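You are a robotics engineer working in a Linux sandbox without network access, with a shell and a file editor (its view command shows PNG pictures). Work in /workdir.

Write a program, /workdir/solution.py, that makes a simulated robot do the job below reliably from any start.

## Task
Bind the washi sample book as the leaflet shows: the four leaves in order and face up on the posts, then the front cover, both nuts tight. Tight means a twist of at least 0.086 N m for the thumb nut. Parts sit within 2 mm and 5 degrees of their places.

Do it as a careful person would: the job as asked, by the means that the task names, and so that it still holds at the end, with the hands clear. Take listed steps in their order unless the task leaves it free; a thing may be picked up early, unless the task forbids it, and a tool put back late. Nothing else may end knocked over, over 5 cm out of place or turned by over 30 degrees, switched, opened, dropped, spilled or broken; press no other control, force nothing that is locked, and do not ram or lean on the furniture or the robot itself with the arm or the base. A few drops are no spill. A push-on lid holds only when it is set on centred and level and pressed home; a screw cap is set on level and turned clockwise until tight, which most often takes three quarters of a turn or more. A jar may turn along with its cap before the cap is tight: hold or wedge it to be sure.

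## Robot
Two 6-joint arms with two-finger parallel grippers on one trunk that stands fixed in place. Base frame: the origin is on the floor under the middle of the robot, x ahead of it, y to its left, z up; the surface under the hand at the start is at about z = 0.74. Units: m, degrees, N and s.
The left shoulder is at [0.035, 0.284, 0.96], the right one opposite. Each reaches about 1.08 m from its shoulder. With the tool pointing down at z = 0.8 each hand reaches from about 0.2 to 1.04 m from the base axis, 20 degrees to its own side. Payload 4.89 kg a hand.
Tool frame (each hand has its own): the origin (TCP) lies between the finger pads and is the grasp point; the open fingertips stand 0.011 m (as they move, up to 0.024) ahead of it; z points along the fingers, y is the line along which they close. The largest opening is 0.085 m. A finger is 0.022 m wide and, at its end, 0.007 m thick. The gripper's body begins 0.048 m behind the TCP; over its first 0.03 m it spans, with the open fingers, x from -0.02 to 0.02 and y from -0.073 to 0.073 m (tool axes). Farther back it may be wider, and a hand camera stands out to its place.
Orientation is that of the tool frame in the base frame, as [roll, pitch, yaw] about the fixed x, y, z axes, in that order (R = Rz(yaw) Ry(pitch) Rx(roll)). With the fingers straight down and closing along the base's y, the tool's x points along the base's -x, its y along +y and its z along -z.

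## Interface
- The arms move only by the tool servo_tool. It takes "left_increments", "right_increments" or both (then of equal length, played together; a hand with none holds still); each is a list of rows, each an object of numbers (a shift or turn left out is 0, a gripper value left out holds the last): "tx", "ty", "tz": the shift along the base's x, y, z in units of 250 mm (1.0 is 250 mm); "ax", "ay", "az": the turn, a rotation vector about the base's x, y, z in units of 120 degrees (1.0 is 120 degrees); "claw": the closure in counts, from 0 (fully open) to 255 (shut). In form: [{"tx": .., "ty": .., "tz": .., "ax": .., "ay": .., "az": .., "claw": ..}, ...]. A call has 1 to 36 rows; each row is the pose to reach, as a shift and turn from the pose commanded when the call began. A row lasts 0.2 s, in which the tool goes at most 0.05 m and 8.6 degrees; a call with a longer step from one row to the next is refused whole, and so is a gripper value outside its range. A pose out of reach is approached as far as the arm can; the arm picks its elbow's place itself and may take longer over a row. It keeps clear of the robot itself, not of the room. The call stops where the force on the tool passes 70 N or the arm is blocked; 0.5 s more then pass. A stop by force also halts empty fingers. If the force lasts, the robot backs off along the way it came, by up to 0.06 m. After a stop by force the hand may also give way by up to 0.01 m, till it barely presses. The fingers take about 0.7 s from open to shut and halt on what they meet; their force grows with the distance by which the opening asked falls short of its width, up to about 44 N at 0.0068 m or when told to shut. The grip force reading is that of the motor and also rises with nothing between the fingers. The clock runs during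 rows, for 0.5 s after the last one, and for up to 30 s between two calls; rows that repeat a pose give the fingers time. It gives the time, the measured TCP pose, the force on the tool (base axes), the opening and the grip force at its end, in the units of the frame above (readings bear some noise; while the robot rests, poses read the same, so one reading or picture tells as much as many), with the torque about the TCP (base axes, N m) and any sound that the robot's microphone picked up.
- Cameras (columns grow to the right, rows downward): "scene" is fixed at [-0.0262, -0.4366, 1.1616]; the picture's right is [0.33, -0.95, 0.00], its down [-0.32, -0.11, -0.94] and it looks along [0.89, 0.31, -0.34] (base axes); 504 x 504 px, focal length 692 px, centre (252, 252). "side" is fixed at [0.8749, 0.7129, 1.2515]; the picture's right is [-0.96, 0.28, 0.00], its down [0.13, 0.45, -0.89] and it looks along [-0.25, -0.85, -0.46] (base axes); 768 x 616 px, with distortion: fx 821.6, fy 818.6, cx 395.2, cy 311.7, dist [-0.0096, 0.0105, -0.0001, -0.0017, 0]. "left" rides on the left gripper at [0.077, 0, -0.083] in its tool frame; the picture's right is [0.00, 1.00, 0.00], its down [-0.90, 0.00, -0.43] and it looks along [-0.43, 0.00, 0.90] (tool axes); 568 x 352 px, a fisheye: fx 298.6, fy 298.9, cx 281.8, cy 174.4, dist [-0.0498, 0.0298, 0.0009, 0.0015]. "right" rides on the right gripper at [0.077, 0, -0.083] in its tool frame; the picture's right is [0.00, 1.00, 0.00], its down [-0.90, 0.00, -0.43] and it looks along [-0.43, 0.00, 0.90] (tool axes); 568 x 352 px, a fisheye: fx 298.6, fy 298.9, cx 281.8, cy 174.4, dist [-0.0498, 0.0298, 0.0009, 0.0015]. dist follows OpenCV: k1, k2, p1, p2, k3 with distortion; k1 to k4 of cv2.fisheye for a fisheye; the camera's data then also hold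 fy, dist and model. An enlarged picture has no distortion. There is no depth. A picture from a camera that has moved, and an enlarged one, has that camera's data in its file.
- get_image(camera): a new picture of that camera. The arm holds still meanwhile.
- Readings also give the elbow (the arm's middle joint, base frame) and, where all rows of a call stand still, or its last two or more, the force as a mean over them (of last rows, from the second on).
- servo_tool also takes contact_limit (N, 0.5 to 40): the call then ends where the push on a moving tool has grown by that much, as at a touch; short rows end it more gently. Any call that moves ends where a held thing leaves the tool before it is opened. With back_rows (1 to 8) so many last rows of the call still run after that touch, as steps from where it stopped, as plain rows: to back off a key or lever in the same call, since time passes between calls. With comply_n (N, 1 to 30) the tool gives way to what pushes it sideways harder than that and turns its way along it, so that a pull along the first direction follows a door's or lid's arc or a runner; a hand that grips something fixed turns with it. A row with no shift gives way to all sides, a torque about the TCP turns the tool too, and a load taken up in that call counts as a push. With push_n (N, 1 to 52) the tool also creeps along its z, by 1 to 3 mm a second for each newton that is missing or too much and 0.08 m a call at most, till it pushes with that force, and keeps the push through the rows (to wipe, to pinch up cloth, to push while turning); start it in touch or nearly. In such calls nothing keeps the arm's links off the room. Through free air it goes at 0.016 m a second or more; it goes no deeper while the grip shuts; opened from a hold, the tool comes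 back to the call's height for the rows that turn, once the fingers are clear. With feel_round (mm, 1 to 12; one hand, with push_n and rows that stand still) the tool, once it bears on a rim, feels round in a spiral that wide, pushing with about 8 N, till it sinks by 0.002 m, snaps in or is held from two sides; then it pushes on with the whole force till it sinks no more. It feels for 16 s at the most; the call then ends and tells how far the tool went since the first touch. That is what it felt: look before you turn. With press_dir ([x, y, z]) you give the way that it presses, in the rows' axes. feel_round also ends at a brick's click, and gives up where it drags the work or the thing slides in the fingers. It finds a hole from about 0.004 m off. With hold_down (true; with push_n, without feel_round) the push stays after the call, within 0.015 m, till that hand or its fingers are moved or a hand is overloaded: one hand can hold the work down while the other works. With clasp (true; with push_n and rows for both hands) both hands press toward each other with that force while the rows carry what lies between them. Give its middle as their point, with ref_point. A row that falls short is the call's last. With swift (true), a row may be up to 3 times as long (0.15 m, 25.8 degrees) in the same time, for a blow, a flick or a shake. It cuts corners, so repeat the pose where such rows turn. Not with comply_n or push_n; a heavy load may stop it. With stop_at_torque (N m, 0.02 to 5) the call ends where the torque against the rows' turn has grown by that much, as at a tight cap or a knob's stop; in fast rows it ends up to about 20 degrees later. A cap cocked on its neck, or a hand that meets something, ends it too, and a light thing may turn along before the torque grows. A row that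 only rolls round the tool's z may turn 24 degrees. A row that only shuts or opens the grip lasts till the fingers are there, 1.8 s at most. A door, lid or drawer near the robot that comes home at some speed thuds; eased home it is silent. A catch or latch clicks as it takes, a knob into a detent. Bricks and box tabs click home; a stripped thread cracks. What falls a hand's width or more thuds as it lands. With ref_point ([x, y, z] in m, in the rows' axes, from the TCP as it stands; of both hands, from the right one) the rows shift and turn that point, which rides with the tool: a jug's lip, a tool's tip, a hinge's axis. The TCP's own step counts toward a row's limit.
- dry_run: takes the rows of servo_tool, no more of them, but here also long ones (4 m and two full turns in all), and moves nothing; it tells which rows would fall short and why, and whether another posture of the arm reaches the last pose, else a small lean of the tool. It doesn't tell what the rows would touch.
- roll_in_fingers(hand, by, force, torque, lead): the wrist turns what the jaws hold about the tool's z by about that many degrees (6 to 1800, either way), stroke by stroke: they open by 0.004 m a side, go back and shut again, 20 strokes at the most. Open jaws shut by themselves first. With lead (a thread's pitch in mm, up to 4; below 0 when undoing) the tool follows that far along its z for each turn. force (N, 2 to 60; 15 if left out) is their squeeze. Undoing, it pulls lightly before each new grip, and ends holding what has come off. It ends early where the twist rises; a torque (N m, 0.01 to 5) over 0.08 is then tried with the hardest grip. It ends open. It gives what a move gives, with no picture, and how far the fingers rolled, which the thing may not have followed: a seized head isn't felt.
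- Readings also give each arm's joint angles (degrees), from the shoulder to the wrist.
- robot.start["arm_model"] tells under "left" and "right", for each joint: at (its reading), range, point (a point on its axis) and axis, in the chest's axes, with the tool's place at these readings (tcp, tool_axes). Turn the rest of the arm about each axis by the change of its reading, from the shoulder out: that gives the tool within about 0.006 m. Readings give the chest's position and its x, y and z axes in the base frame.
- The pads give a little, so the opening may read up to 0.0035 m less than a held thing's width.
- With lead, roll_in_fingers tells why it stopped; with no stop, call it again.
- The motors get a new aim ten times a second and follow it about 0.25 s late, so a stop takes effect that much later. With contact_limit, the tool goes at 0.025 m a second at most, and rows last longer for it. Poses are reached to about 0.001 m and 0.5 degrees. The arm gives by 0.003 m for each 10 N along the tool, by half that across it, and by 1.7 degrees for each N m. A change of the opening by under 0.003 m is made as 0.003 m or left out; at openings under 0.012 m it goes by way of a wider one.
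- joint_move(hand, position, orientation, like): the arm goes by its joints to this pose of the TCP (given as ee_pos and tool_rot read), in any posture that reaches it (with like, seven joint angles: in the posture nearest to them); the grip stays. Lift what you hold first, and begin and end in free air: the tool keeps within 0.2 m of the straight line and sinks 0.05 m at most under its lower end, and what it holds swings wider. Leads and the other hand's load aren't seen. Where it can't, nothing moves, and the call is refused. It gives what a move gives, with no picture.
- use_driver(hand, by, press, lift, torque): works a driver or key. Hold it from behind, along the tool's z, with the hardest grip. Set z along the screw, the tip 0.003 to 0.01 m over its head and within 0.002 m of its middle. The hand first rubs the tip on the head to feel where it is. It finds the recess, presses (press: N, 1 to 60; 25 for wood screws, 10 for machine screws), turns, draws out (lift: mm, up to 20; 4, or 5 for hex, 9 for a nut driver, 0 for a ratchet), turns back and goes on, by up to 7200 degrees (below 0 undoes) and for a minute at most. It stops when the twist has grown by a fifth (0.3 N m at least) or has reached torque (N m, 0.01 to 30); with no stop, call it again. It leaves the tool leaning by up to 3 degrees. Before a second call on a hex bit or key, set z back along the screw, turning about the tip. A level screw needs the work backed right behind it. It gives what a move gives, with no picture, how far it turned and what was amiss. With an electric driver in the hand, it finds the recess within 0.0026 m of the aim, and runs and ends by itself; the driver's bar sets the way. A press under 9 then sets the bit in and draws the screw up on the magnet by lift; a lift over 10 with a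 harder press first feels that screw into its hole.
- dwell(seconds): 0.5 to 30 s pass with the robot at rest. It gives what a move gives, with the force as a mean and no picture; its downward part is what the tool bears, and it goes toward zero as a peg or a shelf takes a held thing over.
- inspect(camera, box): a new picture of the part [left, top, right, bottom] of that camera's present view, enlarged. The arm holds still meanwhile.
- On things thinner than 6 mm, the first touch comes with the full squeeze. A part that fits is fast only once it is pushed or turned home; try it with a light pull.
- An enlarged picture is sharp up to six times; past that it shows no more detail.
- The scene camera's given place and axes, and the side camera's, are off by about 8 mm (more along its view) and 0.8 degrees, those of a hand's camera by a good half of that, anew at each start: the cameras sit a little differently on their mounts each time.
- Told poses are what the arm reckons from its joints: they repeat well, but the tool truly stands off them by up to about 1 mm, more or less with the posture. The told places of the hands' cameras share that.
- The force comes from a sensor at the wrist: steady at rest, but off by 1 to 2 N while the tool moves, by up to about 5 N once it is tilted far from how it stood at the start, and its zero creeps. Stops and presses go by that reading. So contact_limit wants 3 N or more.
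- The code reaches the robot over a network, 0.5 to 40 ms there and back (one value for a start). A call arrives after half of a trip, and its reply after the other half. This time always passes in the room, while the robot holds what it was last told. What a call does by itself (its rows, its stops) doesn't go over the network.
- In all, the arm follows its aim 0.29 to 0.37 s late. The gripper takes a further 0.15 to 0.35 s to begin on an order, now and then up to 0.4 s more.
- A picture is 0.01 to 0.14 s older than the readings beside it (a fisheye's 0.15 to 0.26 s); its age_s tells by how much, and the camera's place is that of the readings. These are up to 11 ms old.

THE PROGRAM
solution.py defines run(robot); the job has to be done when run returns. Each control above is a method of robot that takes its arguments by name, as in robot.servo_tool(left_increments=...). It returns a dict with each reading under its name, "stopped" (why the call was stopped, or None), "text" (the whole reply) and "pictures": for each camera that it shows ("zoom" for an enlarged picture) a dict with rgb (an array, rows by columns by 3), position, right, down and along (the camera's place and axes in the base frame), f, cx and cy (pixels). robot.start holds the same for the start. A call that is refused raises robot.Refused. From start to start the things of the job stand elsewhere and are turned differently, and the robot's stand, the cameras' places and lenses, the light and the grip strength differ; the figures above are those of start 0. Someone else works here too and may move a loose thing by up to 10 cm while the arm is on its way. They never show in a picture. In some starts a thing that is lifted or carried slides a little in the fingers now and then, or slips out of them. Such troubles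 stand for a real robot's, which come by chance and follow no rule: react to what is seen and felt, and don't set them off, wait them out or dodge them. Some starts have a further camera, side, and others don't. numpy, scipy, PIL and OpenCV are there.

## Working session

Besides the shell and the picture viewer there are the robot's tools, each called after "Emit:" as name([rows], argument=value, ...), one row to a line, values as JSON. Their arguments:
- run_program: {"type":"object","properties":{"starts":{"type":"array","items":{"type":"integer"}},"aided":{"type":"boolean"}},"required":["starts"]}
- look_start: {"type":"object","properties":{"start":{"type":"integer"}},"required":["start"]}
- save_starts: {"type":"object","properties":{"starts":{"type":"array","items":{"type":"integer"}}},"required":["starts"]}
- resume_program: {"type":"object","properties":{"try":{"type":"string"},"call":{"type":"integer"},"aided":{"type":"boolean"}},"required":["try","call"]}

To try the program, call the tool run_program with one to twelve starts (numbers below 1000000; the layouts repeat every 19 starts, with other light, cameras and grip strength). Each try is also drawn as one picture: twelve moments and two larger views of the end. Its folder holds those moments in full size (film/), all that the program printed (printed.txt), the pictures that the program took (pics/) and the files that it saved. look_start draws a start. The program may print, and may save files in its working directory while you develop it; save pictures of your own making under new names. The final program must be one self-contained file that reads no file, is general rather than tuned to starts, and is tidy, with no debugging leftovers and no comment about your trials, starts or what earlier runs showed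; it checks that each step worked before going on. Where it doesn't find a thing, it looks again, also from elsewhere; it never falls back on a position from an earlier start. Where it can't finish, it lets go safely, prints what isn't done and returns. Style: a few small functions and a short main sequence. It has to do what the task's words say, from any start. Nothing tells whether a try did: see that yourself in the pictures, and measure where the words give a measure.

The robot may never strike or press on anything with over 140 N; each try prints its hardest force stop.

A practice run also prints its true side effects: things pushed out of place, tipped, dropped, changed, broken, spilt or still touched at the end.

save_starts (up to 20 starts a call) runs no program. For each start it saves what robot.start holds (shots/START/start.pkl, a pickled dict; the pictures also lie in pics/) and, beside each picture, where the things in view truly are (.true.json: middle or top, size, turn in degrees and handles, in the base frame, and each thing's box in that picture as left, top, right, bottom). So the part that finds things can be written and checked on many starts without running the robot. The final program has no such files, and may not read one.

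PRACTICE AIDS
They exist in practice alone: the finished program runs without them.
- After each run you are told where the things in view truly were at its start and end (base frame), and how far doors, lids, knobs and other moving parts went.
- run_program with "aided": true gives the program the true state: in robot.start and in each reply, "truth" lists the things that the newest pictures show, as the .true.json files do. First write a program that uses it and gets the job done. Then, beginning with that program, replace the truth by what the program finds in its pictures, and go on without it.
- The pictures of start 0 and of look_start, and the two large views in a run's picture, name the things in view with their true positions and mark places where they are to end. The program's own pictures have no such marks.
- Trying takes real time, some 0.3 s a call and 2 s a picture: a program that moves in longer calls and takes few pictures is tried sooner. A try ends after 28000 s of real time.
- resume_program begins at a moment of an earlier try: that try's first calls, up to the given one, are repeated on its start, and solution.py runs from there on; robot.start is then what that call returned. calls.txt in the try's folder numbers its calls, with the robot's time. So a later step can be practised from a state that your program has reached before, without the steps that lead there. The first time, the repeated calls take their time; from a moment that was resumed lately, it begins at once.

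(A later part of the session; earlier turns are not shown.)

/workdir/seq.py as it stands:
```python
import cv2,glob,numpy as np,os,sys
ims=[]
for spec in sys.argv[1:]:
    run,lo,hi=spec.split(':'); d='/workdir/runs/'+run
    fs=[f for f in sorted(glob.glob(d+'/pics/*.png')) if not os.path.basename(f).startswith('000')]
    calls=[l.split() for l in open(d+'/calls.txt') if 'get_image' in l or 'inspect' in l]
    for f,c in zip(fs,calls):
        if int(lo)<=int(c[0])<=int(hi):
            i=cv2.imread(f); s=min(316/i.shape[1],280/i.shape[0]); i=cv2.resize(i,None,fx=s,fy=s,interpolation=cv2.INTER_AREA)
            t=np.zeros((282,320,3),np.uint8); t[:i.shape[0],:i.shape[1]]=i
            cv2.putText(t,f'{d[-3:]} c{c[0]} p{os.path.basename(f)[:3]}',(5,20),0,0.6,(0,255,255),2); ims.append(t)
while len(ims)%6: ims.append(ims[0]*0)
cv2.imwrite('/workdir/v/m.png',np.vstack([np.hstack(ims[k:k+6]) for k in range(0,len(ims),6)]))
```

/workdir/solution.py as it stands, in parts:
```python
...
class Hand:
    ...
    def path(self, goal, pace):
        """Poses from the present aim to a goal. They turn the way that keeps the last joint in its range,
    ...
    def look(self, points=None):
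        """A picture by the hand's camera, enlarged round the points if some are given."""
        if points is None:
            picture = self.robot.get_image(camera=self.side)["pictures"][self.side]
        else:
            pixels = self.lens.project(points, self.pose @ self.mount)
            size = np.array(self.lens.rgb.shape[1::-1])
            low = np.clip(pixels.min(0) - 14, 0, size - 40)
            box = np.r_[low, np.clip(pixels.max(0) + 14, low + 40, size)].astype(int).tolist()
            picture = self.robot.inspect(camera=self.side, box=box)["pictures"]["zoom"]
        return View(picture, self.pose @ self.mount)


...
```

View /workdir/v/m.png

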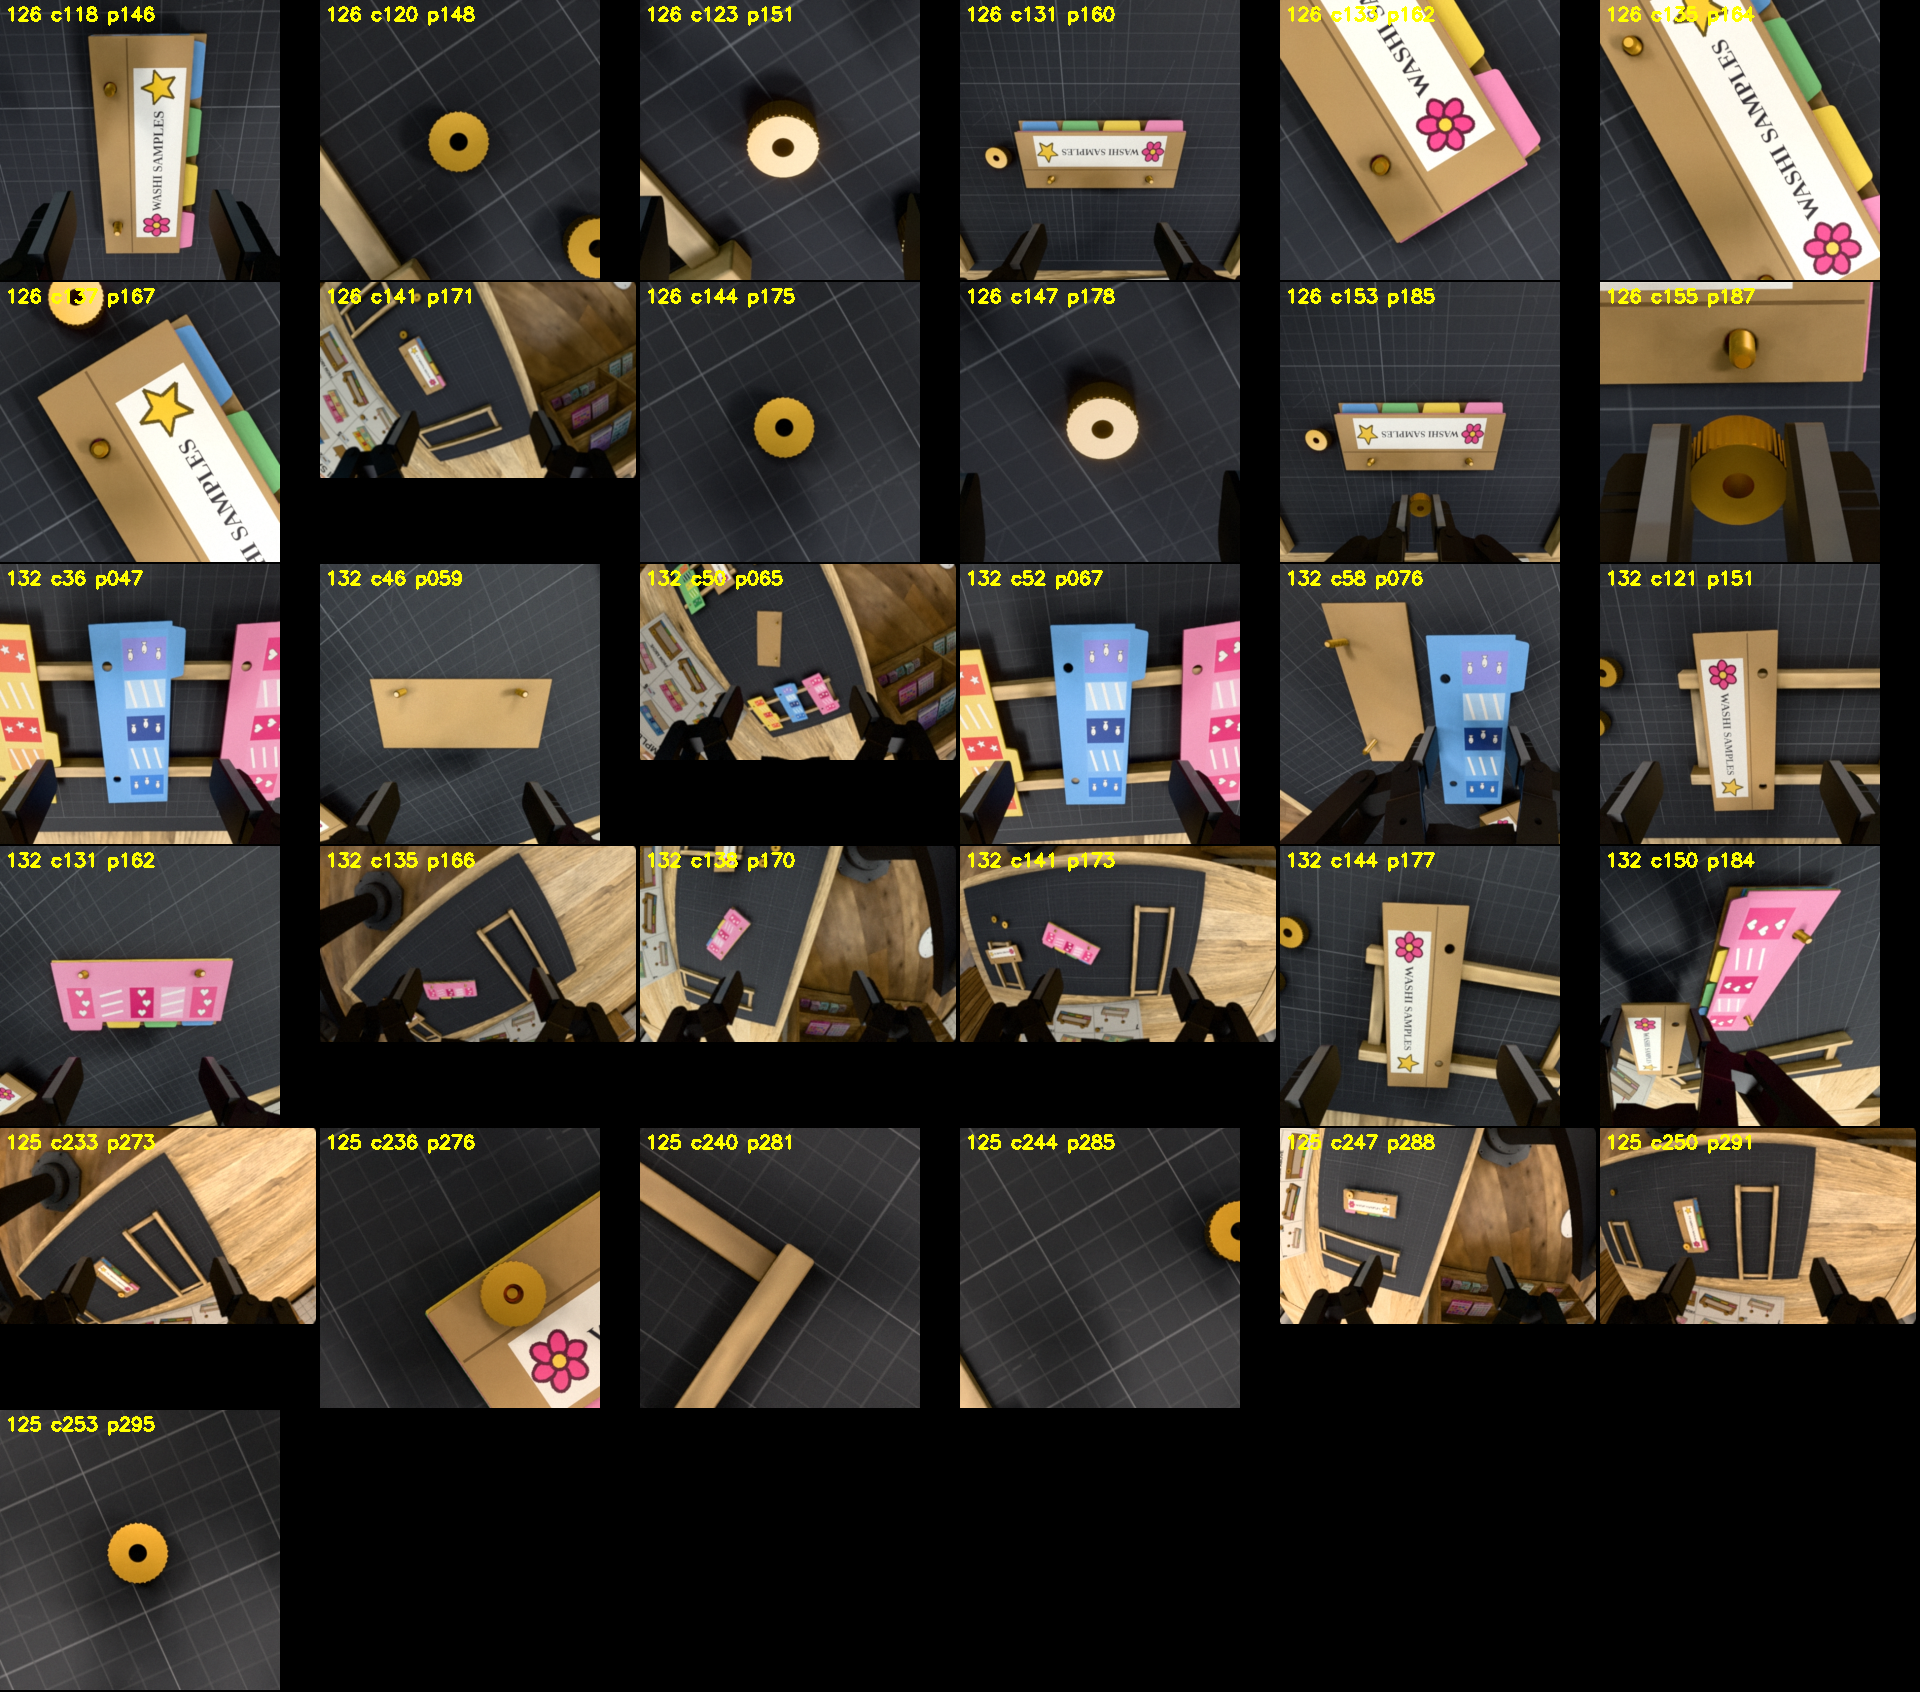

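Emit:
run_program(starts=[133,134,135,136,137,138,139,140,141,142,143,144])

```text
start 133: the program ran to its end; ended at 814 s after 385 calls; force stops 0; side effects: none; picture: runs/060_start133/film.png
truly, at the start (base frame, m): back cover middle [0.761, -0.013, 0.758], turned 112.0 degrees; blue sample leaf middle [0.883, 0.059, 0.763], turned -134.0 degrees; green sample leaf middle [0.633, -0.3, 0.763], turned -139.0 degrees; yellow sample leaf middle [0.946, -0.005, 0.763], turned -138.0 degrees; pink sample leaf middle [0.821, 0.124, 0.763], turned -133.0 degrees; front cover middle [0.573, -0.239, 0.763], turned -134.0 degrees; thumb nut middle [0.543, -0.143, 0.753], turned -136.0 degrees; thumb nut middle [0.496, -0.188, 0.753], turned -136.0 degrees; short leaf rest middle [0.604, -0.271, 0.755], turned -136.0 degrees; sample book leaflet middle [0.846, -0.359, 0.873], turned -131.0 degrees
truly, at the end (base frame, m): back cover middle [0.767, -0.018, 0.758], turned 113.0 degrees; blue sample leaf middle [0.767, -0.018, 0.752], turned 114.0 degrees; green sample leaf middle [0.768, -0.018, 0.754], turned 113.0 degrees; yellow sample leaf middle [0.768, -0.018, 0.756], turned 113.0 degrees; pink sample leaf middle [0.768, -0.018, 0.758], turned 113.0 degrees; front cover middle [0.764, -0.02, 0.76], turned 113.0 degrees; thumb nut middle [0.766, -0.067, 0.767], turned 101.0 degrees; thumb nut middle [0.731, 0.016, 0.767], turned -18.0 degrees; short leaf rest middle [0.605, -0.271, 0.755], turned -136.0 degrees
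The book is bound and both nuts are tight.

start 134: the program ran to its end; ended at 720 s after 352 calls; force stops 0; side effects: none; picture: runs/060_start134/film.png
truly, at the start (base frame, m): back cover middle [0.682, 0.044, 0.758], turned -109.0 degrees; blue sample leaf middle [0.857, 0.178, 0.763], turned -133.0 degrees; green sample leaf middle [0.612, -0.186, 0.763], turned -138.0 degrees; yellow sample leaf middle [0.92, 0.114, 0.763], turned -137.0 degrees; pink sample leaf middle [0.793, 0.241, 0.763], turned -132.0 degrees; front cover middle [0.552, -0.125, 0.763], turned -133.0 degrees; thumb nut middle [0.502, -0.029, 0.753], turned -131.0 degrees; thumb nut middle [0.459, -0.086, 0.753], turned -31.0 degrees; short leaf rest middle [0.583, -0.157, 0.755], turned -135.0 degrees; sample book leaflet middle [0.832, -0.239, 0.873], turned -135.0 degrees; black work mat middle [0.679, 0.051, 0.744], turned -135.0 degrees; long leaf rest middle [0.86, 0.175, 0.755], turned -135.0 degrees
truly, at the end (base frame, m): back cover middle [0.686, 0.034, 0.758], turned -112.0 degrees; blue sample leaf middle [0.686, 0.034, 0.752], turned -112.0 degrees; green sample leaf middle [0.687, 0.034, 0.754], turned -112.0 degrees; yellow sample leaf middle [0.686, 0.035, 0.756], turned -112.0 degrees; pink sample leaf middle [0.686, 0.035, 0.758], turned -112.0 degrees; front cover middle [0.69, 0.033, 0.76], turned -112.0 degrees; thumb nut middle [0.722, 0.068, 0.767], turned -121.0 degrees; thumb nut middle [0.687, -0.015, 0.767], turned -15.0 degrees; short leaf rest middle [0.584, -0.158, 0.755], turned -135.0 degrees
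The book is bound and both nuts are tight.

start 135: the program ran to its end; ended at 719 s after 355 calls; force stops 0; side effects: none; picture: runs/060_start135/film.png
truly, at the start (base frame, m): back cover middle [0.646, 0.006, 0.758], turned -7.0 degrees; blue sample leaf middle [0.814, 0.126, 0.763], turned -133.0 degrees; green sample leaf middle [0.57, -0.238, 0.763], turned -138.0 degrees; yellow sample leaf middle [0.878, 0.063, 0.763], turned -137.0 degrees; pink sample leaf middle [0.75, 0.19, 0.763], turned -132.0 degrees; front cover middle [0.509, -0.177, 0.763], turned -133.0 degrees; thumb nut middle [0.478, -0.065, 0.753], turned 26.0 degrees; thumb nut middle [0.448, -0.105, 0.753], turned 162.0 degrees; short leaf rest middle [0.541, -0.209, 0.755], turned -135.0 degrees; long leaf rest middle [0.817, 0.124, 0.755], turned -135.0 degrees; sample book leaflet middle [0.841, -0.241, 0.873], turned -138.0 degrees; black work mat middle [0.636, 0.0, 0.744], turned -135.0 degrees
truly, at the end (base frame, m): back cover middle [0.658, 0.004, 0.758], turned -1.0 degrees; blue sample leaf middle [0.659, 0.004, 0.752], turned -1.0 degrees; green sample leaf middle [0.658, 0.003, 0.754], turned -1.0 degrees; yellow sample leaf middle [0.658, 0.004, 0.756], turned -1.0 degrees; pink sample leaf middle [0.658, 0.004, 0.758], turned -1.0 degrees; front cover middle [0.659, 0.007, 0.76], turned -1.0 degrees; thumb nut middle [0.613, 0.024, 0.767], turned -26.0 degrees; thumb nut middle [0.703, 0.023, 0.767], turned 111.0 degrees; short leaf rest middle [0.542, -0.209, 0.755], turned -135.0 degrees
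The book is bound and both nuts are tight.

start 136: the program ran to its end; ended at 714 s after 357 calls; force stops 0; side effects: none; picture: runs/060_start136/film.png
truly, at the start (base frame, m): back cover middle [0.763, -0.043, 0.758], turned 167.0 degrees; blue sample leaf middle [0.884, 0.056, 0.763], turned -133.0 degrees; green sample leaf middle [0.641, -0.308, 0.763], turned -138.0 degrees; yellow sample leaf middle [0.948, -0.008, 0.763], turned -137.0 degrees; pink sample leaf middle [0.821, 0.119, 0.763], turned -132.0 degrees; front cover middle [0.58, -0.247, 0.763], turned -133.0 degrees; thumb nut middle [0.526, -0.17, 0.753], turned -83.0 degrees; thumb nut middle [0.499, -0.221, 0.753], turned 133.0 degrees; short leaf rest middle [0.612, -0.279, 0.755], turned -135.0 degrees; sample book leaflet middle [0.916, -0.318, 0.873], turned -139.0 degrees; black work mat middle [0.707, -0.071, 0.744], turned -135.0 degrees
truly, at the end (base frame, m): back cover middle [0.778, -0.046, 0.758], turned 167.0 degrees; blue sample leaf middle [0.778, -0.046, 0.752], turned 167.0 degrees; green sample leaf middle [0.779, -0.046, 0.754], turned 167.0 degrees; yellow sample leaf middle [0.778, -0.047, 0.756], turned 167.0 degrees; pink sample leaf middle [0.777, -0.045, 0.758], turned 167.0 degrees; front cover middle [0.778, -0.05, 0.76], turned 167.0 degrees; thumb nut middle [0.817, -0.076, 0.767], turned 158.0 degrees; thumb nut middle [0.73, -0.056, 0.767], turned 20.0 degrees; short leaf rest middle [0.612, -0.279, 0.755], turned -135.0 degrees
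The book is bound and both nuts are tight.

start 137: the program ran to its end; ended at 728 s after 362 calls; force stops 0; side effects: none; picture: runs/060_start137/film.png
truly, at the start (base frame, m): back cover middle [0.738, 0.021, 0.758], turned -4.0 degrees; blue sample leaf middle [0.889, 0.151, 0.763], turned -133.0 degrees; green sample leaf middle [0.646, -0.214, 0.763], turned -138.0 degrees; yellow sample leaf middle [0.953, 0.088, 0.763], turned -137.0 degrees; pink sample leaf middle [0.825, 0.214, 0.763], turned -132.0 degrees; front cover middle [0.585, -0.153, 0.763], turned -133.0 degrees; thumb nut middle [0.559, -0.032, 0.753], turned 105.0 degrees; thumb nut middle [0.507, -0.104, 0.753], turned -135.0 degrees; short leaf rest middle [0.617, -0.185, 0.755], turned -135.0 degrees; black work mat middle [0.712, 0.024, 0.744], turned -135.0 degrees; long leaf rest middle [0.892, 0.148, 0.755], turned -135.0 degrees; sample book leaflet middle [0.948, -0.227, 0.873], turned -138.0 degrees
truly, at the end (base frame, m): back cover middle [0.753, 0.01, 0.758], turned -1.0 degrees; blue sample leaf middle [0.753, 0.01, 0.752], turned -1.0 degrees; green sample leaf middle [0.752, 0.01, 0.754], turned -1.0 degrees; yellow sample leaf middle [0.752, 0.01, 0.756], turned -1.0 degrees; pink sample leaf middle [0.753, 0.01, 0.758], turned -1.0 degrees; front cover middle [0.753, 0.014, 0.76], turned -1.0 degrees; thumb nut middle [0.798, 0.029, 0.767], turned -140.0 degrees; thumb nut middle [0.708, 0.03, 0.767], turned -5.0 degrees; short leaf rest middle [0.617, -0.185, 0.755], turned -135.0 degrees
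The book is bound and both nuts are tight.

start 138: the program ran to its end; ended at 749 s after 376 calls; force stops 0; side effects: none; picture: runs/060_start138/film.png
truly, at the start (base frame, m): back cover middle [0.683, 0.024, 0.758], turned -135.0 degrees; blue sample leaf middle [0.849, 0.162, 0.763], turned -133.0 degrees; green sample leaf middle [0.605, -0.202, 0.763], turned -138.0 degrees; yellow sample leaf middle [0.913, 0.098, 0.763], turned -137.0 degrees; pink sample leaf middle [0.785, 0.225, 0.763], turned -132.0 degrees; front cover middle [0.544, -0.142, 0.763], turned -133.0 degrees; thumb nut middle [0.513, -0.02, 0.753], turned 43.0 degrees; thumb nut middle [0.467, -0.092, 0.753], turned -135.0 degrees; sample book leaflet middle [0.85, -0.244, 0.873], turned -136.0 degrees; short leaf rest middle [0.576, -0.173, 0.755], turned -135.0 degrees; black work mat middle [0.672, 0.035, 0.744], turned -135.0 degrees
truly, at the end (base frame, m): back cover middle [0.69, 0.027, 0.758], turned -140.0 degrees; blue sample leaf middle [0.691, 0.027, 0.752], turned -140.0 degrees; green sample leaf middle [0.691, 0.027, 0.754], turned -140.0 degrees; yellow sample leaf middle [0.691, 0.027, 0.756], turned -140.0 degrees; pink sample leaf middle [0.69, 0.027, 0.758], turned -141.0 degrees; front cover middle [0.693, 0.024, 0.76], turned -140.0 degrees; thumb nut middle [0.669, -0.017, 0.767], turned 140.0 degrees; thumb nut middle [0.738, 0.041, 0.767], turned -150.0 degrees; short leaf rest middle [0.577, -0.173, 0.755], turned -135.0 degrees
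The book is bound and both nuts are tight.

start 139: the program ran to its end; ended at 768 s after 387 calls; force stops 0; side effects: none; picture: runs/060_start139/film.png
truly, at the start (base frame, m): back cover middle [0.661, -0.075, 0.758], turned -154.0 degrees; blue sample leaf middle [0.814, 0.056, 0.763], turned -133.0 degrees; green sample leaf middle [0.57, -0.308, 0.763], turned -138.0 degrees; yellow sample leaf middle [0.878, -0.008, 0.763], turned -137.0 degrees; pink sample leaf middle [0.75, 0.119, 0.763], turned -132.0 degrees; front cover middle [0.509, -0.248, 0.763], turned -133.0 degrees; thumb nut middle [0.46, -0.154, 0.753], turned -83.0 degrees; thumb nut middle [0.431, -0.198, 0.753], turned -135.0 degrees; short leaf rest middle [0.541, -0.279, 0.755], turned -135.0 degrees; sample book leaflet middle [0.836, -0.287, 0.873], turned -135.0 degrees; black work mat middle [0.636, -0.071, 0.744], turned -135.0 degrees; long leaf rest middle [0.817, 0.053, 0.755], turned -135.0 degrees; till plug middle [0.841, -0.813, 0.926], turned 45.0 degrees; outlet box middle [0.841, -0.813, 0.912], turned 45.0 degrees
truly, at the end (base frame, m): back cover middle [0.667, -0.068, 0.758], turned -150.0 degrees; blue sample leaf middle [0.666, -0.068, 0.752], turned -149.0 degrees; green sample leaf middle [0.666, -0.068, 0.754], turned -149.0 degrees; yellow sample leaf middle [0.667, -0.068, 0.756], turned -149.0 degrees; pink sample leaf middle [0.666, -0.068, 0.758], turned -149.0 degrees; front cover middle [0.669, -0.071, 0.76], turned -149.0 degrees; thumb nut middle [0.638, -0.108, 0.767], turned 124.0 degrees; thumb nut middle [0.716, -0.062, 0.767], turned 154.0 degrees; short leaf rest middle [0.541, -0.279, 0.755], turned -135.0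 degrees
The book is bound and both nuts are tight.

start 140: the program ran to its end; ended at 748 s after 385 calls; force stops 0; side effects: none; picture: runs/060_start140/film.png
truly, at the start (base frame, m): back cover middle [0.711, 0.125, 0.758], turned 145.0 degrees; blue sample leaf middle [0.849, 0.232, 0.763], turned -133.0 degrees; green sample leaf middle [0.605, -0.132, 0.763], turned -138.0 degrees; yellow sample leaf middle [0.913, 0.169, 0.763], turned -137.0 degrees; pink sample leaf middle [0.786, 0.296, 0.763], turned -132.0 degrees; front cover middle [0.544, -0.071, 0.763], turned -133.0 degrees; thumb nut middle [0.513, 0.025, 0.753], turned -135.0 degrees; thumb nut middle [0.45, -0.028, 0.753], turned 45.0 degrees; short leaf rest middle [0.576, -0.103, 0.755], turned -135.0 degrees; sample book leaflet middle [0.829, -0.174, 0.873], turned -139.0 degrees; black work mat middle [0.672, 0.106, 0.744], turned -135.0 degrees
truly, at the end (base frame, m): back cover middle [0.716, 0.124, 0.758], turned 147.0 degrees; blue sample leaf middle [0.716, 0.124, 0.752], turned 147.0 degrees; green sample leaf middle [0.716, 0.125, 0.754], turned 147.0 degrees; yellow sample leaf middle [0.716, 0.125, 0.756], turned 147.0 degrees; pink sample leaf middle [0.716, 0.125, 0.758], turned 147.0 degrees; front cover middle [0.714, 0.122, 0.76], turned 147.0 degrees; thumb nut middle [0.668, 0.132, 0.767], turned -20.0 degrees; thumb nut middle [0.743, 0.083, 0.767], turned 134.0 degrees; short leaf rest middle [0.577, -0.103, 0.755], turned -135.0 degrees
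The book is bound and both nuts are tight.

start 141: the program ran to its end; ended at 722 s after 355 calls; force stops 0; side effects: none; picture: runs/060_start141/film.png
truly, at the start (base frame, m): back cover middle [0.672, 0.024, 0.758], turned -134.0 degrees; blue sample leaf middle [0.836, 0.165, 0.763], turned -132.0 degrees; green sample leaf middle [0.598, -0.203, 0.763], turned -137.0 degrees; yellow sample leaf middle [0.9, 0.102, 0.763], turned -136.0 degrees; pink sample leaf middle [0.771, 0.227, 0.763], turned -131.0 degrees; front cover middle [0.536, -0.144, 0.763], turned -132.0 degrees; thumb nut middle [0.484, -0.041, 0.753], turned 134.0 degrees; thumb nut middle [0.461, -0.076, 0.753], turned 98.0 degrees; sample book leaflet middle [0.894, -0.165, 0.873], turned -133.0 degrees; short leaf rest middle [0.569, -0.175, 0.755], turned -134.0 degrees; black work mat middle [0.66, 0.035, 0.744], turned -134.0 degrees; long leaf rest middle [0.839, 0.162, 0.755], turned -134.0 degrees
truly, at the end (base frame, m): back cover middle [0.675, 0.027, 0.758], turned -138.0 degrees; blue sample leaf middle [0.675, 0.026, 0.752], turned -138.0 degrees; green sample leaf middle [0.674, 0.026, 0.754], turned -138.0 degrees; yellow sample leaf middle [0.675, 0.026, 0.756], turned -138.0 degrees; pink sample leaf middle [0.675, 0.026, 0.758], turned -138.0 degrees; front cover middle [0.678, 0.023, 0.76], turned -138.0 degrees; thumb nut middle [0.722, 0.042, 0.767], turned 116.0 degrees; thumb nut middle [0.655, -0.018, 0.767], turned -153.0 degrees; short leaf rest middle [0.569, -0.175, 0.755], turned -134.0 degrees
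The book is bound and both nuts are tight.

start 142: the program ran to its end; ended at 707 s after 354 calls; force stops 0; side effects: none; picture: runs/060_start142/film.png
truly, at the start (base frame, m): back cover middle [0.639, -0.011, 0.758], turned -134.0 degrees; blue sample leaf middle [0.803, 0.129, 0.763], turned -132.0 degrees; green sample leaf middle [0.566, -0.239, 0.763], turned -137.0 degrees; yellow sample leaf middle [0.868, 0.067, 0.763], turned -136.0 degrees; pink sample leaf middle [0.738, 0.192, 0.763], turned -131.0 degrees; front cover middle [0.504, -0.179, 0.763], turned -132.0 degrees; thumb nut middle [0.47, -0.084, 0.753], turned -134.0 degrees; thumb nut middle [0.425, -0.131, 0.753], turned -134.0 degrees; black work mat middle [0.628, 0.0, 0.744], turned -134.0 degrees; short leaf rest middle [0.536, -0.21, 0.755], turned -134.0 degrees; till plug middle [0.841, -0.742, 0.926], turned 45.0 degrees; sample book leaflet middle [0.9, -0.188, 0.873], turned -129.0 degrees; outlet box middle [0.841, -0.742, 0.912], turned 45.0 degrees; long leaf rest middle [0.806, 0.127, 0.755], turned -134.0 degrees
truly, at the end (base frame, m): back cover middle [0.65, -0.01, 0.758], turned -131.0 degrees; blue sample leaf middle [0.65, -0.01, 0.752], turned -131.0 degrees; green sample leaf middle [0.65, -0.01, 0.754], turned -131.0 degrees; yellow sample leaf middle [0.649, -0.009, 0.756], turned -131.0 degrees; pink sample leaf middle [0.649, -0.01, 0.758], turned -131.0 degrees; front cover middle [0.653, -0.013, 0.76], turned -131.0 degrees; thumb nut middle [0.694, 0.011, 0.767], turned 159.0 degrees; thumb nut middle [0.636, -0.057, 0.767], turned 155.0 degrees; short leaf rest middle [0.537, -0.21, 0.755], turned -134.0 degrees
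The book is bound and both nuts are tight.

start 143: the program ran to its end; ended at 743 s after 347 calls; force stops 0; side effects: none; picture: runs/060_start143/film.png
truly, at the start (base frame, m): back cover middle [0.678, 0.005, 0.758], turned 7.0 degrees; blue sample leaf middle [0.819, 0.149, 0.763], turned -133.0 degrees; green sample leaf middle [0.578, -0.217, 0.763], turned -138.0 degrees; yellow sample leaf middle [0.884, 0.086, 0.763], turned -137.0 degrees; pink sample leaf middle [0.755, 0.212, 0.763], turned -132.0 degrees; front cover middle [0.517, -0.157, 0.763], turned -133.0 degrees; thumb nut middle [0.484, -0.061, 0.753], turned -135.0 degrees; thumb nut middle [0.439, -0.108, 0.753], turned -135.0 degrees; sample book leaflet middle [0.761, -0.279, 0.873], turned -136.0 degrees; short leaf rest middle [0.549, -0.188, 0.755], turned -135.0 degrees; black work mat middle [0.643, 0.021, 0.744], turned -135.0 degrees; long leaf rest middle [0.822, 0.146, 0.755], turned -135.0 degrees
truly, at the end (base frame, m): back cover middle [0.698, -0.002, 0.758], turned 2.0 degrees; blue sample leaf middle [0.698, -0.001, 0.752], turned 3.0 degrees; green sample leaf middle [0.698, -0.002, 0.754], turned 2.0 degrees; yellow sample leaf middle [0.697, -0.002, 0.756], turned 3.0 degrees; pink sample leaf middle [0.697, -0.002, 0.758], turned 2.0 degrees; front cover middle [0.697, 0.002, 0.76], turned 3.0 degrees; thumb nut middle [0.742, 0.02, 0.767], turned -100.0 degrees; thumb nut middle [0.652, 0.016, 0.767], turned 84.0 degrees; short leaf rest middle [0.55, -0.188, 0.755], turned -135.0 degrees; sample book leaflet middle [0.761, -0.279, 0.873], turned -136.0 degrees
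The book is bound and both nuts are tight.

start 144: the program ran to its end; ended at 990 s after 486 calls; force stops 0; side effects: none; picture: runs/060_start144/film.png
truly, at the start (base frame, m): back cover middle [0.649, -0.058, 0.758], turned 138.0 degrees; blue sample leaf middle [0.786, 0.036, 0.763], turned -134.0 degrees; green sample leaf middle [0.537, -0.324, 0.763], turned -139.0 degrees; yellow sample leaf middle [0.849, -0.028, 0.763], turned -138.0 degrees; pink sample leaf middle [0.723, 0.101, 0.763], turned -133.0 degrees; front cover middle [0.477, -0.263, 0.763], turned -134.0 degrees; thumb nut middle [0.447, -0.167, 0.753], turned -136.0 degrees; thumb nut middle [0.422, -0.202, 0.753], turned 35.0 degrees; short leaf rest middle [0.509, -0.295, 0.755], turned -136.0 degrees; long leaf rest middle [0.789, 0.034, 0.755], turned -136.0 degrees; black work mat middle [0.607, -0.088, 0.744], turned -136.0 degrees; sample book leaflet middle [0.903, -0.264, 0.873], turned -144.0 degrees
truly, at the end (base frame, m): back cover middle [0.657, -0.055, 0.758], turned 143.0 degrees; blue sample leaf middle [0.656, -0.056, 0.752], turned 143.0 degrees; green sample leaf middle [0.657, -0.056, 0.754], turned 143.0 degrees; yellow sample leaf middle [0.656, -0.056, 0.756], turned 143.0 degrees; pink sample leaf middle [0.657, -0.055, 0.758], turned 143.0 degrees; front cover middle [0.655, -0.059, 0.76], turned 143.0 degrees; thumb nut middle [0.68, -0.099, 0.767], turned -98.0 degrees; thumb nut middle [0.609, -0.044, 0.767], turned -141.0 degrees; short leaf rest middle [0.509, -0.295, 0.755], turned -136.0 degrees
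The book is bound and both nuts are tight.
```

```bash
cd /workdir && md5sum solution.py && for d in runs/060_*; do echo "$(basename $d) calls $(wc -l < $d/calls.txt) wide: $(grep get_image $d/calls.txt | awk '{printf "%s ",$1}')"; done
python3 - <<'E'
import cv2,glob,numpy as np,os
ims=[]
for d in sorted(glob.glob('/workdir/runs/060_*')):
    fs=[f for f in sorted(glob.glob(d+'/pics/*.png')) if not os.path.basename(f).startswith('000')]
    calls=[l.split() for l in open(d+'/calls.txt') if 'get_image' in l or 'inspect' in l]
    for k,(f,c) in enumerate(zip(fs,calls)):
        if k and c[3]=='inspect' and calls[k-1][3]=='get_image' and int(c[0])>40:
            i=cv2.imread(f); s=min(236/i.shape[1],220/i.shape[0]); i=cv2.resize(i,None,fx=s,fy=s,interpolation=cv2.INTER_AREA)
            t=np.zeros((222,240,3),np.uint8); t[:i.shape[0],:i.shape[1]]=i
            cv2.putText(t,f'{d[-3:]} c{c[0]}',(5,20),0,0.6,(0,255,255),2); ims.append(t)
while len(ims)%8: ims.append(ims[0]*0)
cv2.imwrite('/workdir/v/m.png',np.vstack([np.hstack(ims[k:k+8]) for k in range(0,len(ims),8)]))
E
```

```text
560a3cfe2e677ab2c508f3da71485dee  solution.py
060_start133 calls 385 wide: 3 33 46 241 268 
060_start134 calls 352 wide: 3 33 228 236 
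060_start135 calls 355 wide: 3 33 235 238 
060_start136 calls 357 wide: 3 33 236 241 
060_start137 calls 362 wide: 3 33 246 
060_start138 calls 376 wide: 3 33 98 119 252 258 
060_start139 calls 387 wide: 3 33 64 67 245 256 
060_start140 calls 385 wide: 3 33 46 93 106 124 256 
060_start141 calls 355 wide: 3 33 231 237 
060_start142 calls 354 wide: 3 33 234 237 
060_start143 calls 347 wide: 3 33 64 227 
060_start144 calls 486 wide: 3 33 50 53 120 123 126 140 271 274 312 323 
```

View /workdir/v/m.png

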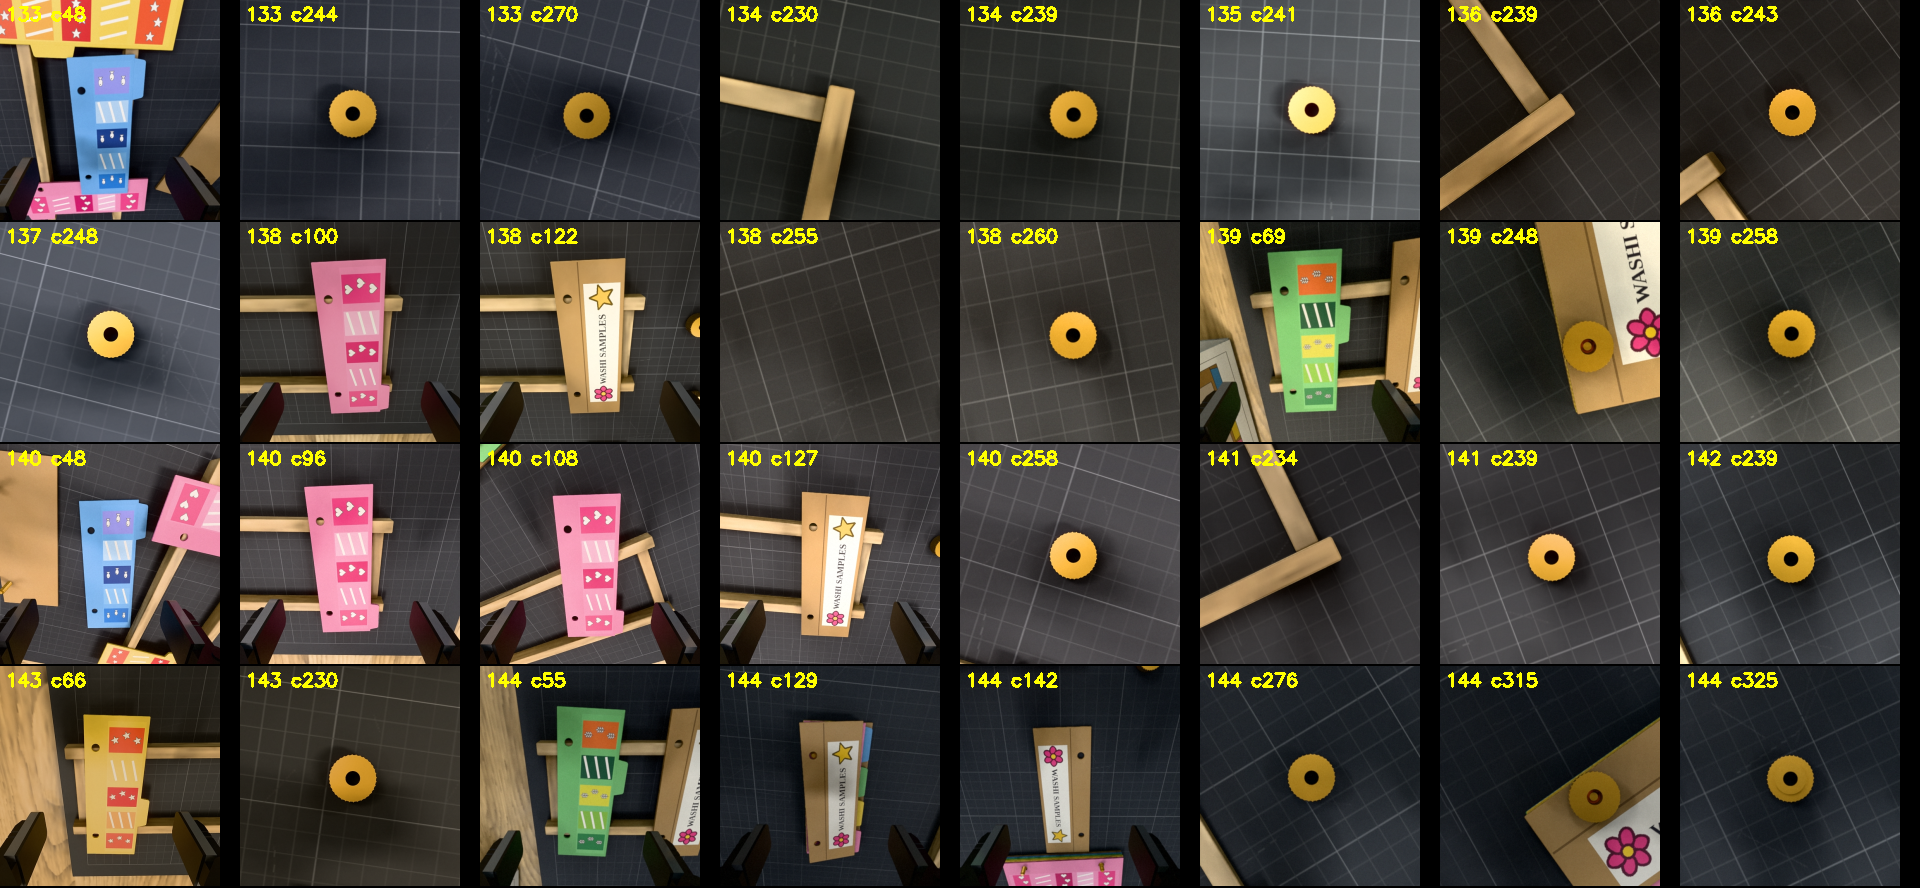

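```bash
cd /workdir && for d in runs/059_* runs/060_*; do echo "$(basename $d | cut -c10-): $(awk '$4=="inspect"{printf "%d ",$1-p; p=$1} $4=="get_image"{printf "W%d ",$1-p; p=$1}' $d/calls.txt | cut -d' ' -f12-)"; done | grep -E '^(121|129|131|134|135|136|137|138|139|141|142|143)'; python3 seq.py 060_start137:118:150 060_start138:80:108 060_start139:50:76
```

```text
121: W2 3 6 6 2 6 8 2 W2 2 W4 W3 2 6 6 2 6 6 2 6 6 2 3 6 2 7 9 9 9 9 9 9 9 9 9 9 3 W4 3 3 6 2 7 9 9 9 9 9 9 9 9 9 9 3 
129: W2 3 6 6 4 6 7 4 6 7 2 6 9 2 6 9 2 2 6 2 7 9 9 9 9 9 9 9 9 9 9 5 W4 W3 2 2 6 2 8 9 9 9 9 9 9 9 9 9 9 3 
131: W2 3 6 6 4 6 9 4 6 9 2 6 9 2 6 8 2 3 6 2 7 9 9 9 9 9 9 9 9 9 9 5 W4 3 W2 2 2 6 2 10 9 9 9 9 9 9 9 9 9 9 3 
134: W2 3 6 9 4 6 7 4 6 6 2 6 8 2 6 6 2 2 6 2 7 9 9 9 9 9 9 9 9 9 9 3 W2 2 2 W4 3 2 6 2 7 9 9 9 9 9 9 9 9 9 9 3 
135: W2 3 6 6 2 6 6 2 6 9 2 6 7 2 6 9 2 3 6 2 7 9 9 9 9 9 9 9 9 9 9 9 3 W2 W3 3 3 6 2 7 9 9 9 9 9 9 9 9 9 9 3 
136: W2 3 6 6 4 6 6 2 7 9 4 6 8 2 6 9 4 2 6 2 7 9 9 9 9 9 9 9 9 9 9 4 W4 3 W2 2 2 6 2 7 9 9 9 9 9 9 9 9 9 9 4 
137: W2 3 6 7 4 6 6 6 9 4 6 9 2 6 7 2 6 8 2 3 6 2 8 9 9 9 9 9 9 9 9 9 9 3 W2 2 3 6 2 7 9 9 9 9 9 9 9 9 9 9 3 
138: W2 3 6 6 4 6 9 4 6 6 2 9 W4 2 6 9 W4 3 6 6 2 2 6 2 7 9 9 9 9 9 9 9 9 9 9 5 W4 3 W3 2 3 6 2 9 9 9 9 9 9 9 9 9 9 9 3 
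139: W2 3 6 7 6 6 W3 W3 2 6 6 2 6 7 4 6 6 4 6 7 2 2 6 2 7 9 9 9 9 9 9 9 9 9 9 3 W4 3 4 W4 2 2 8 2 2 2 6 2 9 9 9 9 9 9 9 9 9 9 9 3 
141: W2 3 6 7 4 6 6 4 6 8 2 6 8 2 6 6 2 2 6 2 7 9 9 9 9 9 9 9 9 9 9 5 W4 3 W3 2 3 6 2 9 9 9 9 9 9 9 9 9 9 9 3 
142: W2 3 6 9 4 6 6 4 6 9 2 6 6 4 6 6 2 3 6 2 8 9 9 9 9 9 9 9 9 9 9 3 W4 W3 2 3 6 2 8 9 9 9 9 9 9 9 9 9 9 3 
143: W2 3 6 6 2 6 6 W2 2 6 9 2 6 7 2 6 6 4 2 6 2 7 9 9 9 9 9 9 9 9 9 9 4 W2 3 3 6 2 8 9 9 9 9 9 9 9 9 9 9 5 
```

View /workdir/v/m.png

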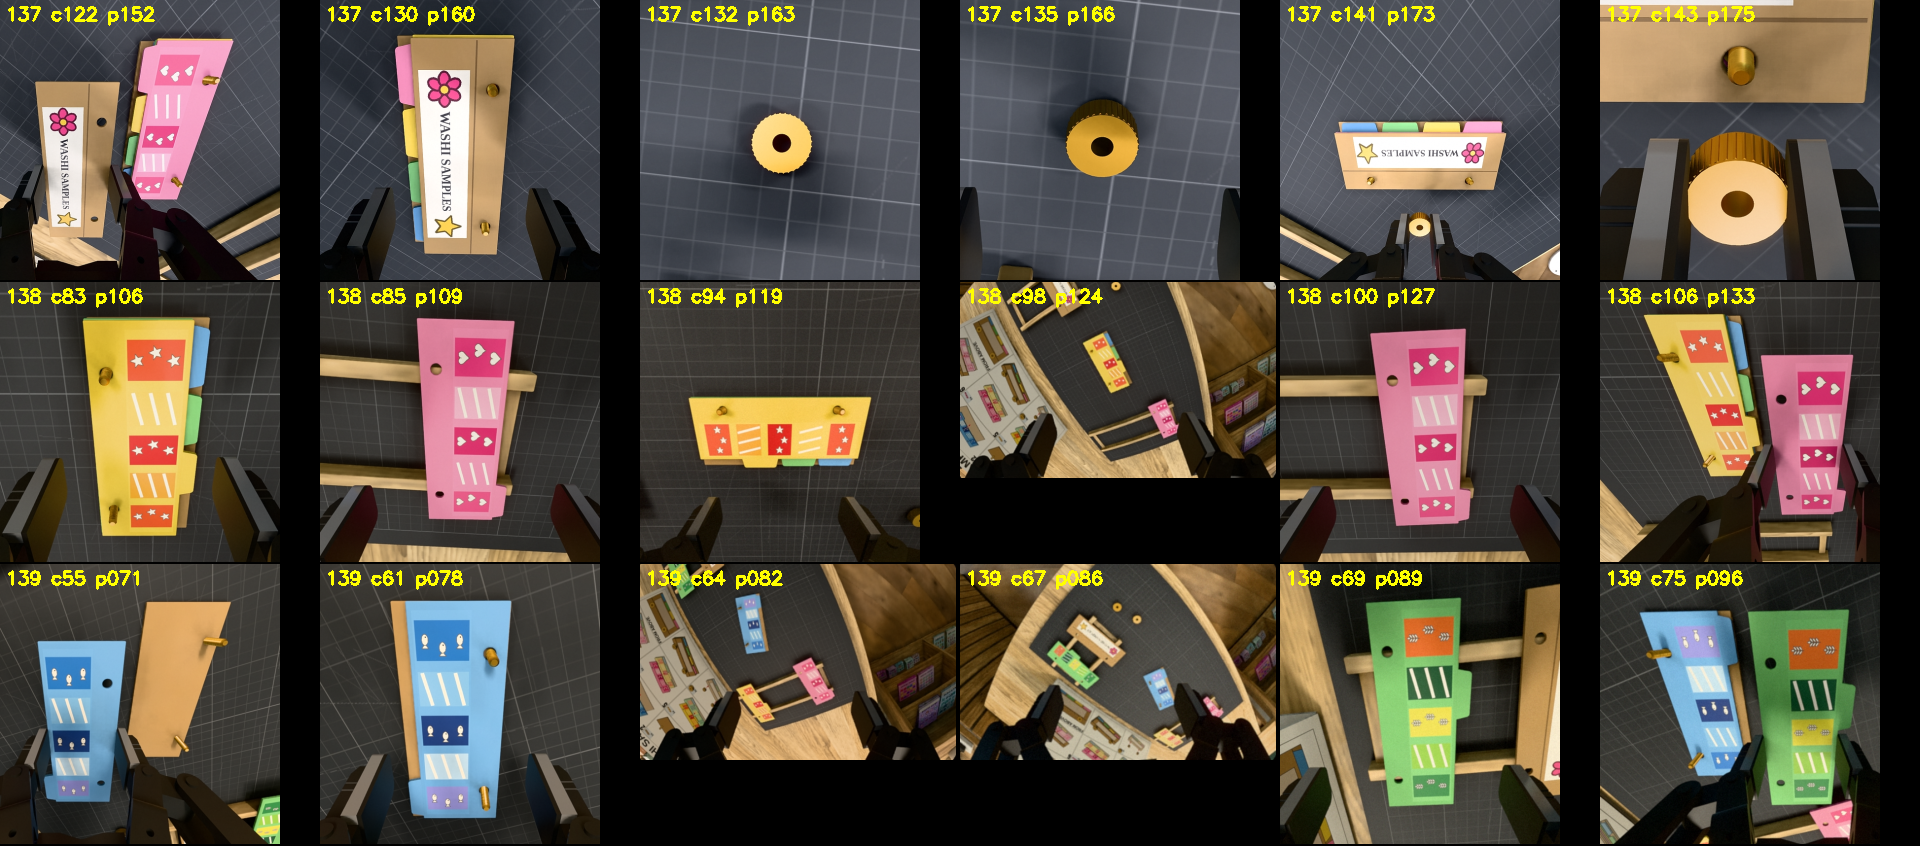

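```bash
cd /workdir && python3 seq.py 060_start139:258:274 $(for d in runs/060_*; do n=$(grep inspect $d/calls.txt | tail -1 | cut -d' ' -f1); echo $(basename $d):$n:$n; done) && cmp solution.py runs/060_start144/solution.py && echo "solution.py is the file that was tried"
```

```text
solution.py is the file that was tried
```

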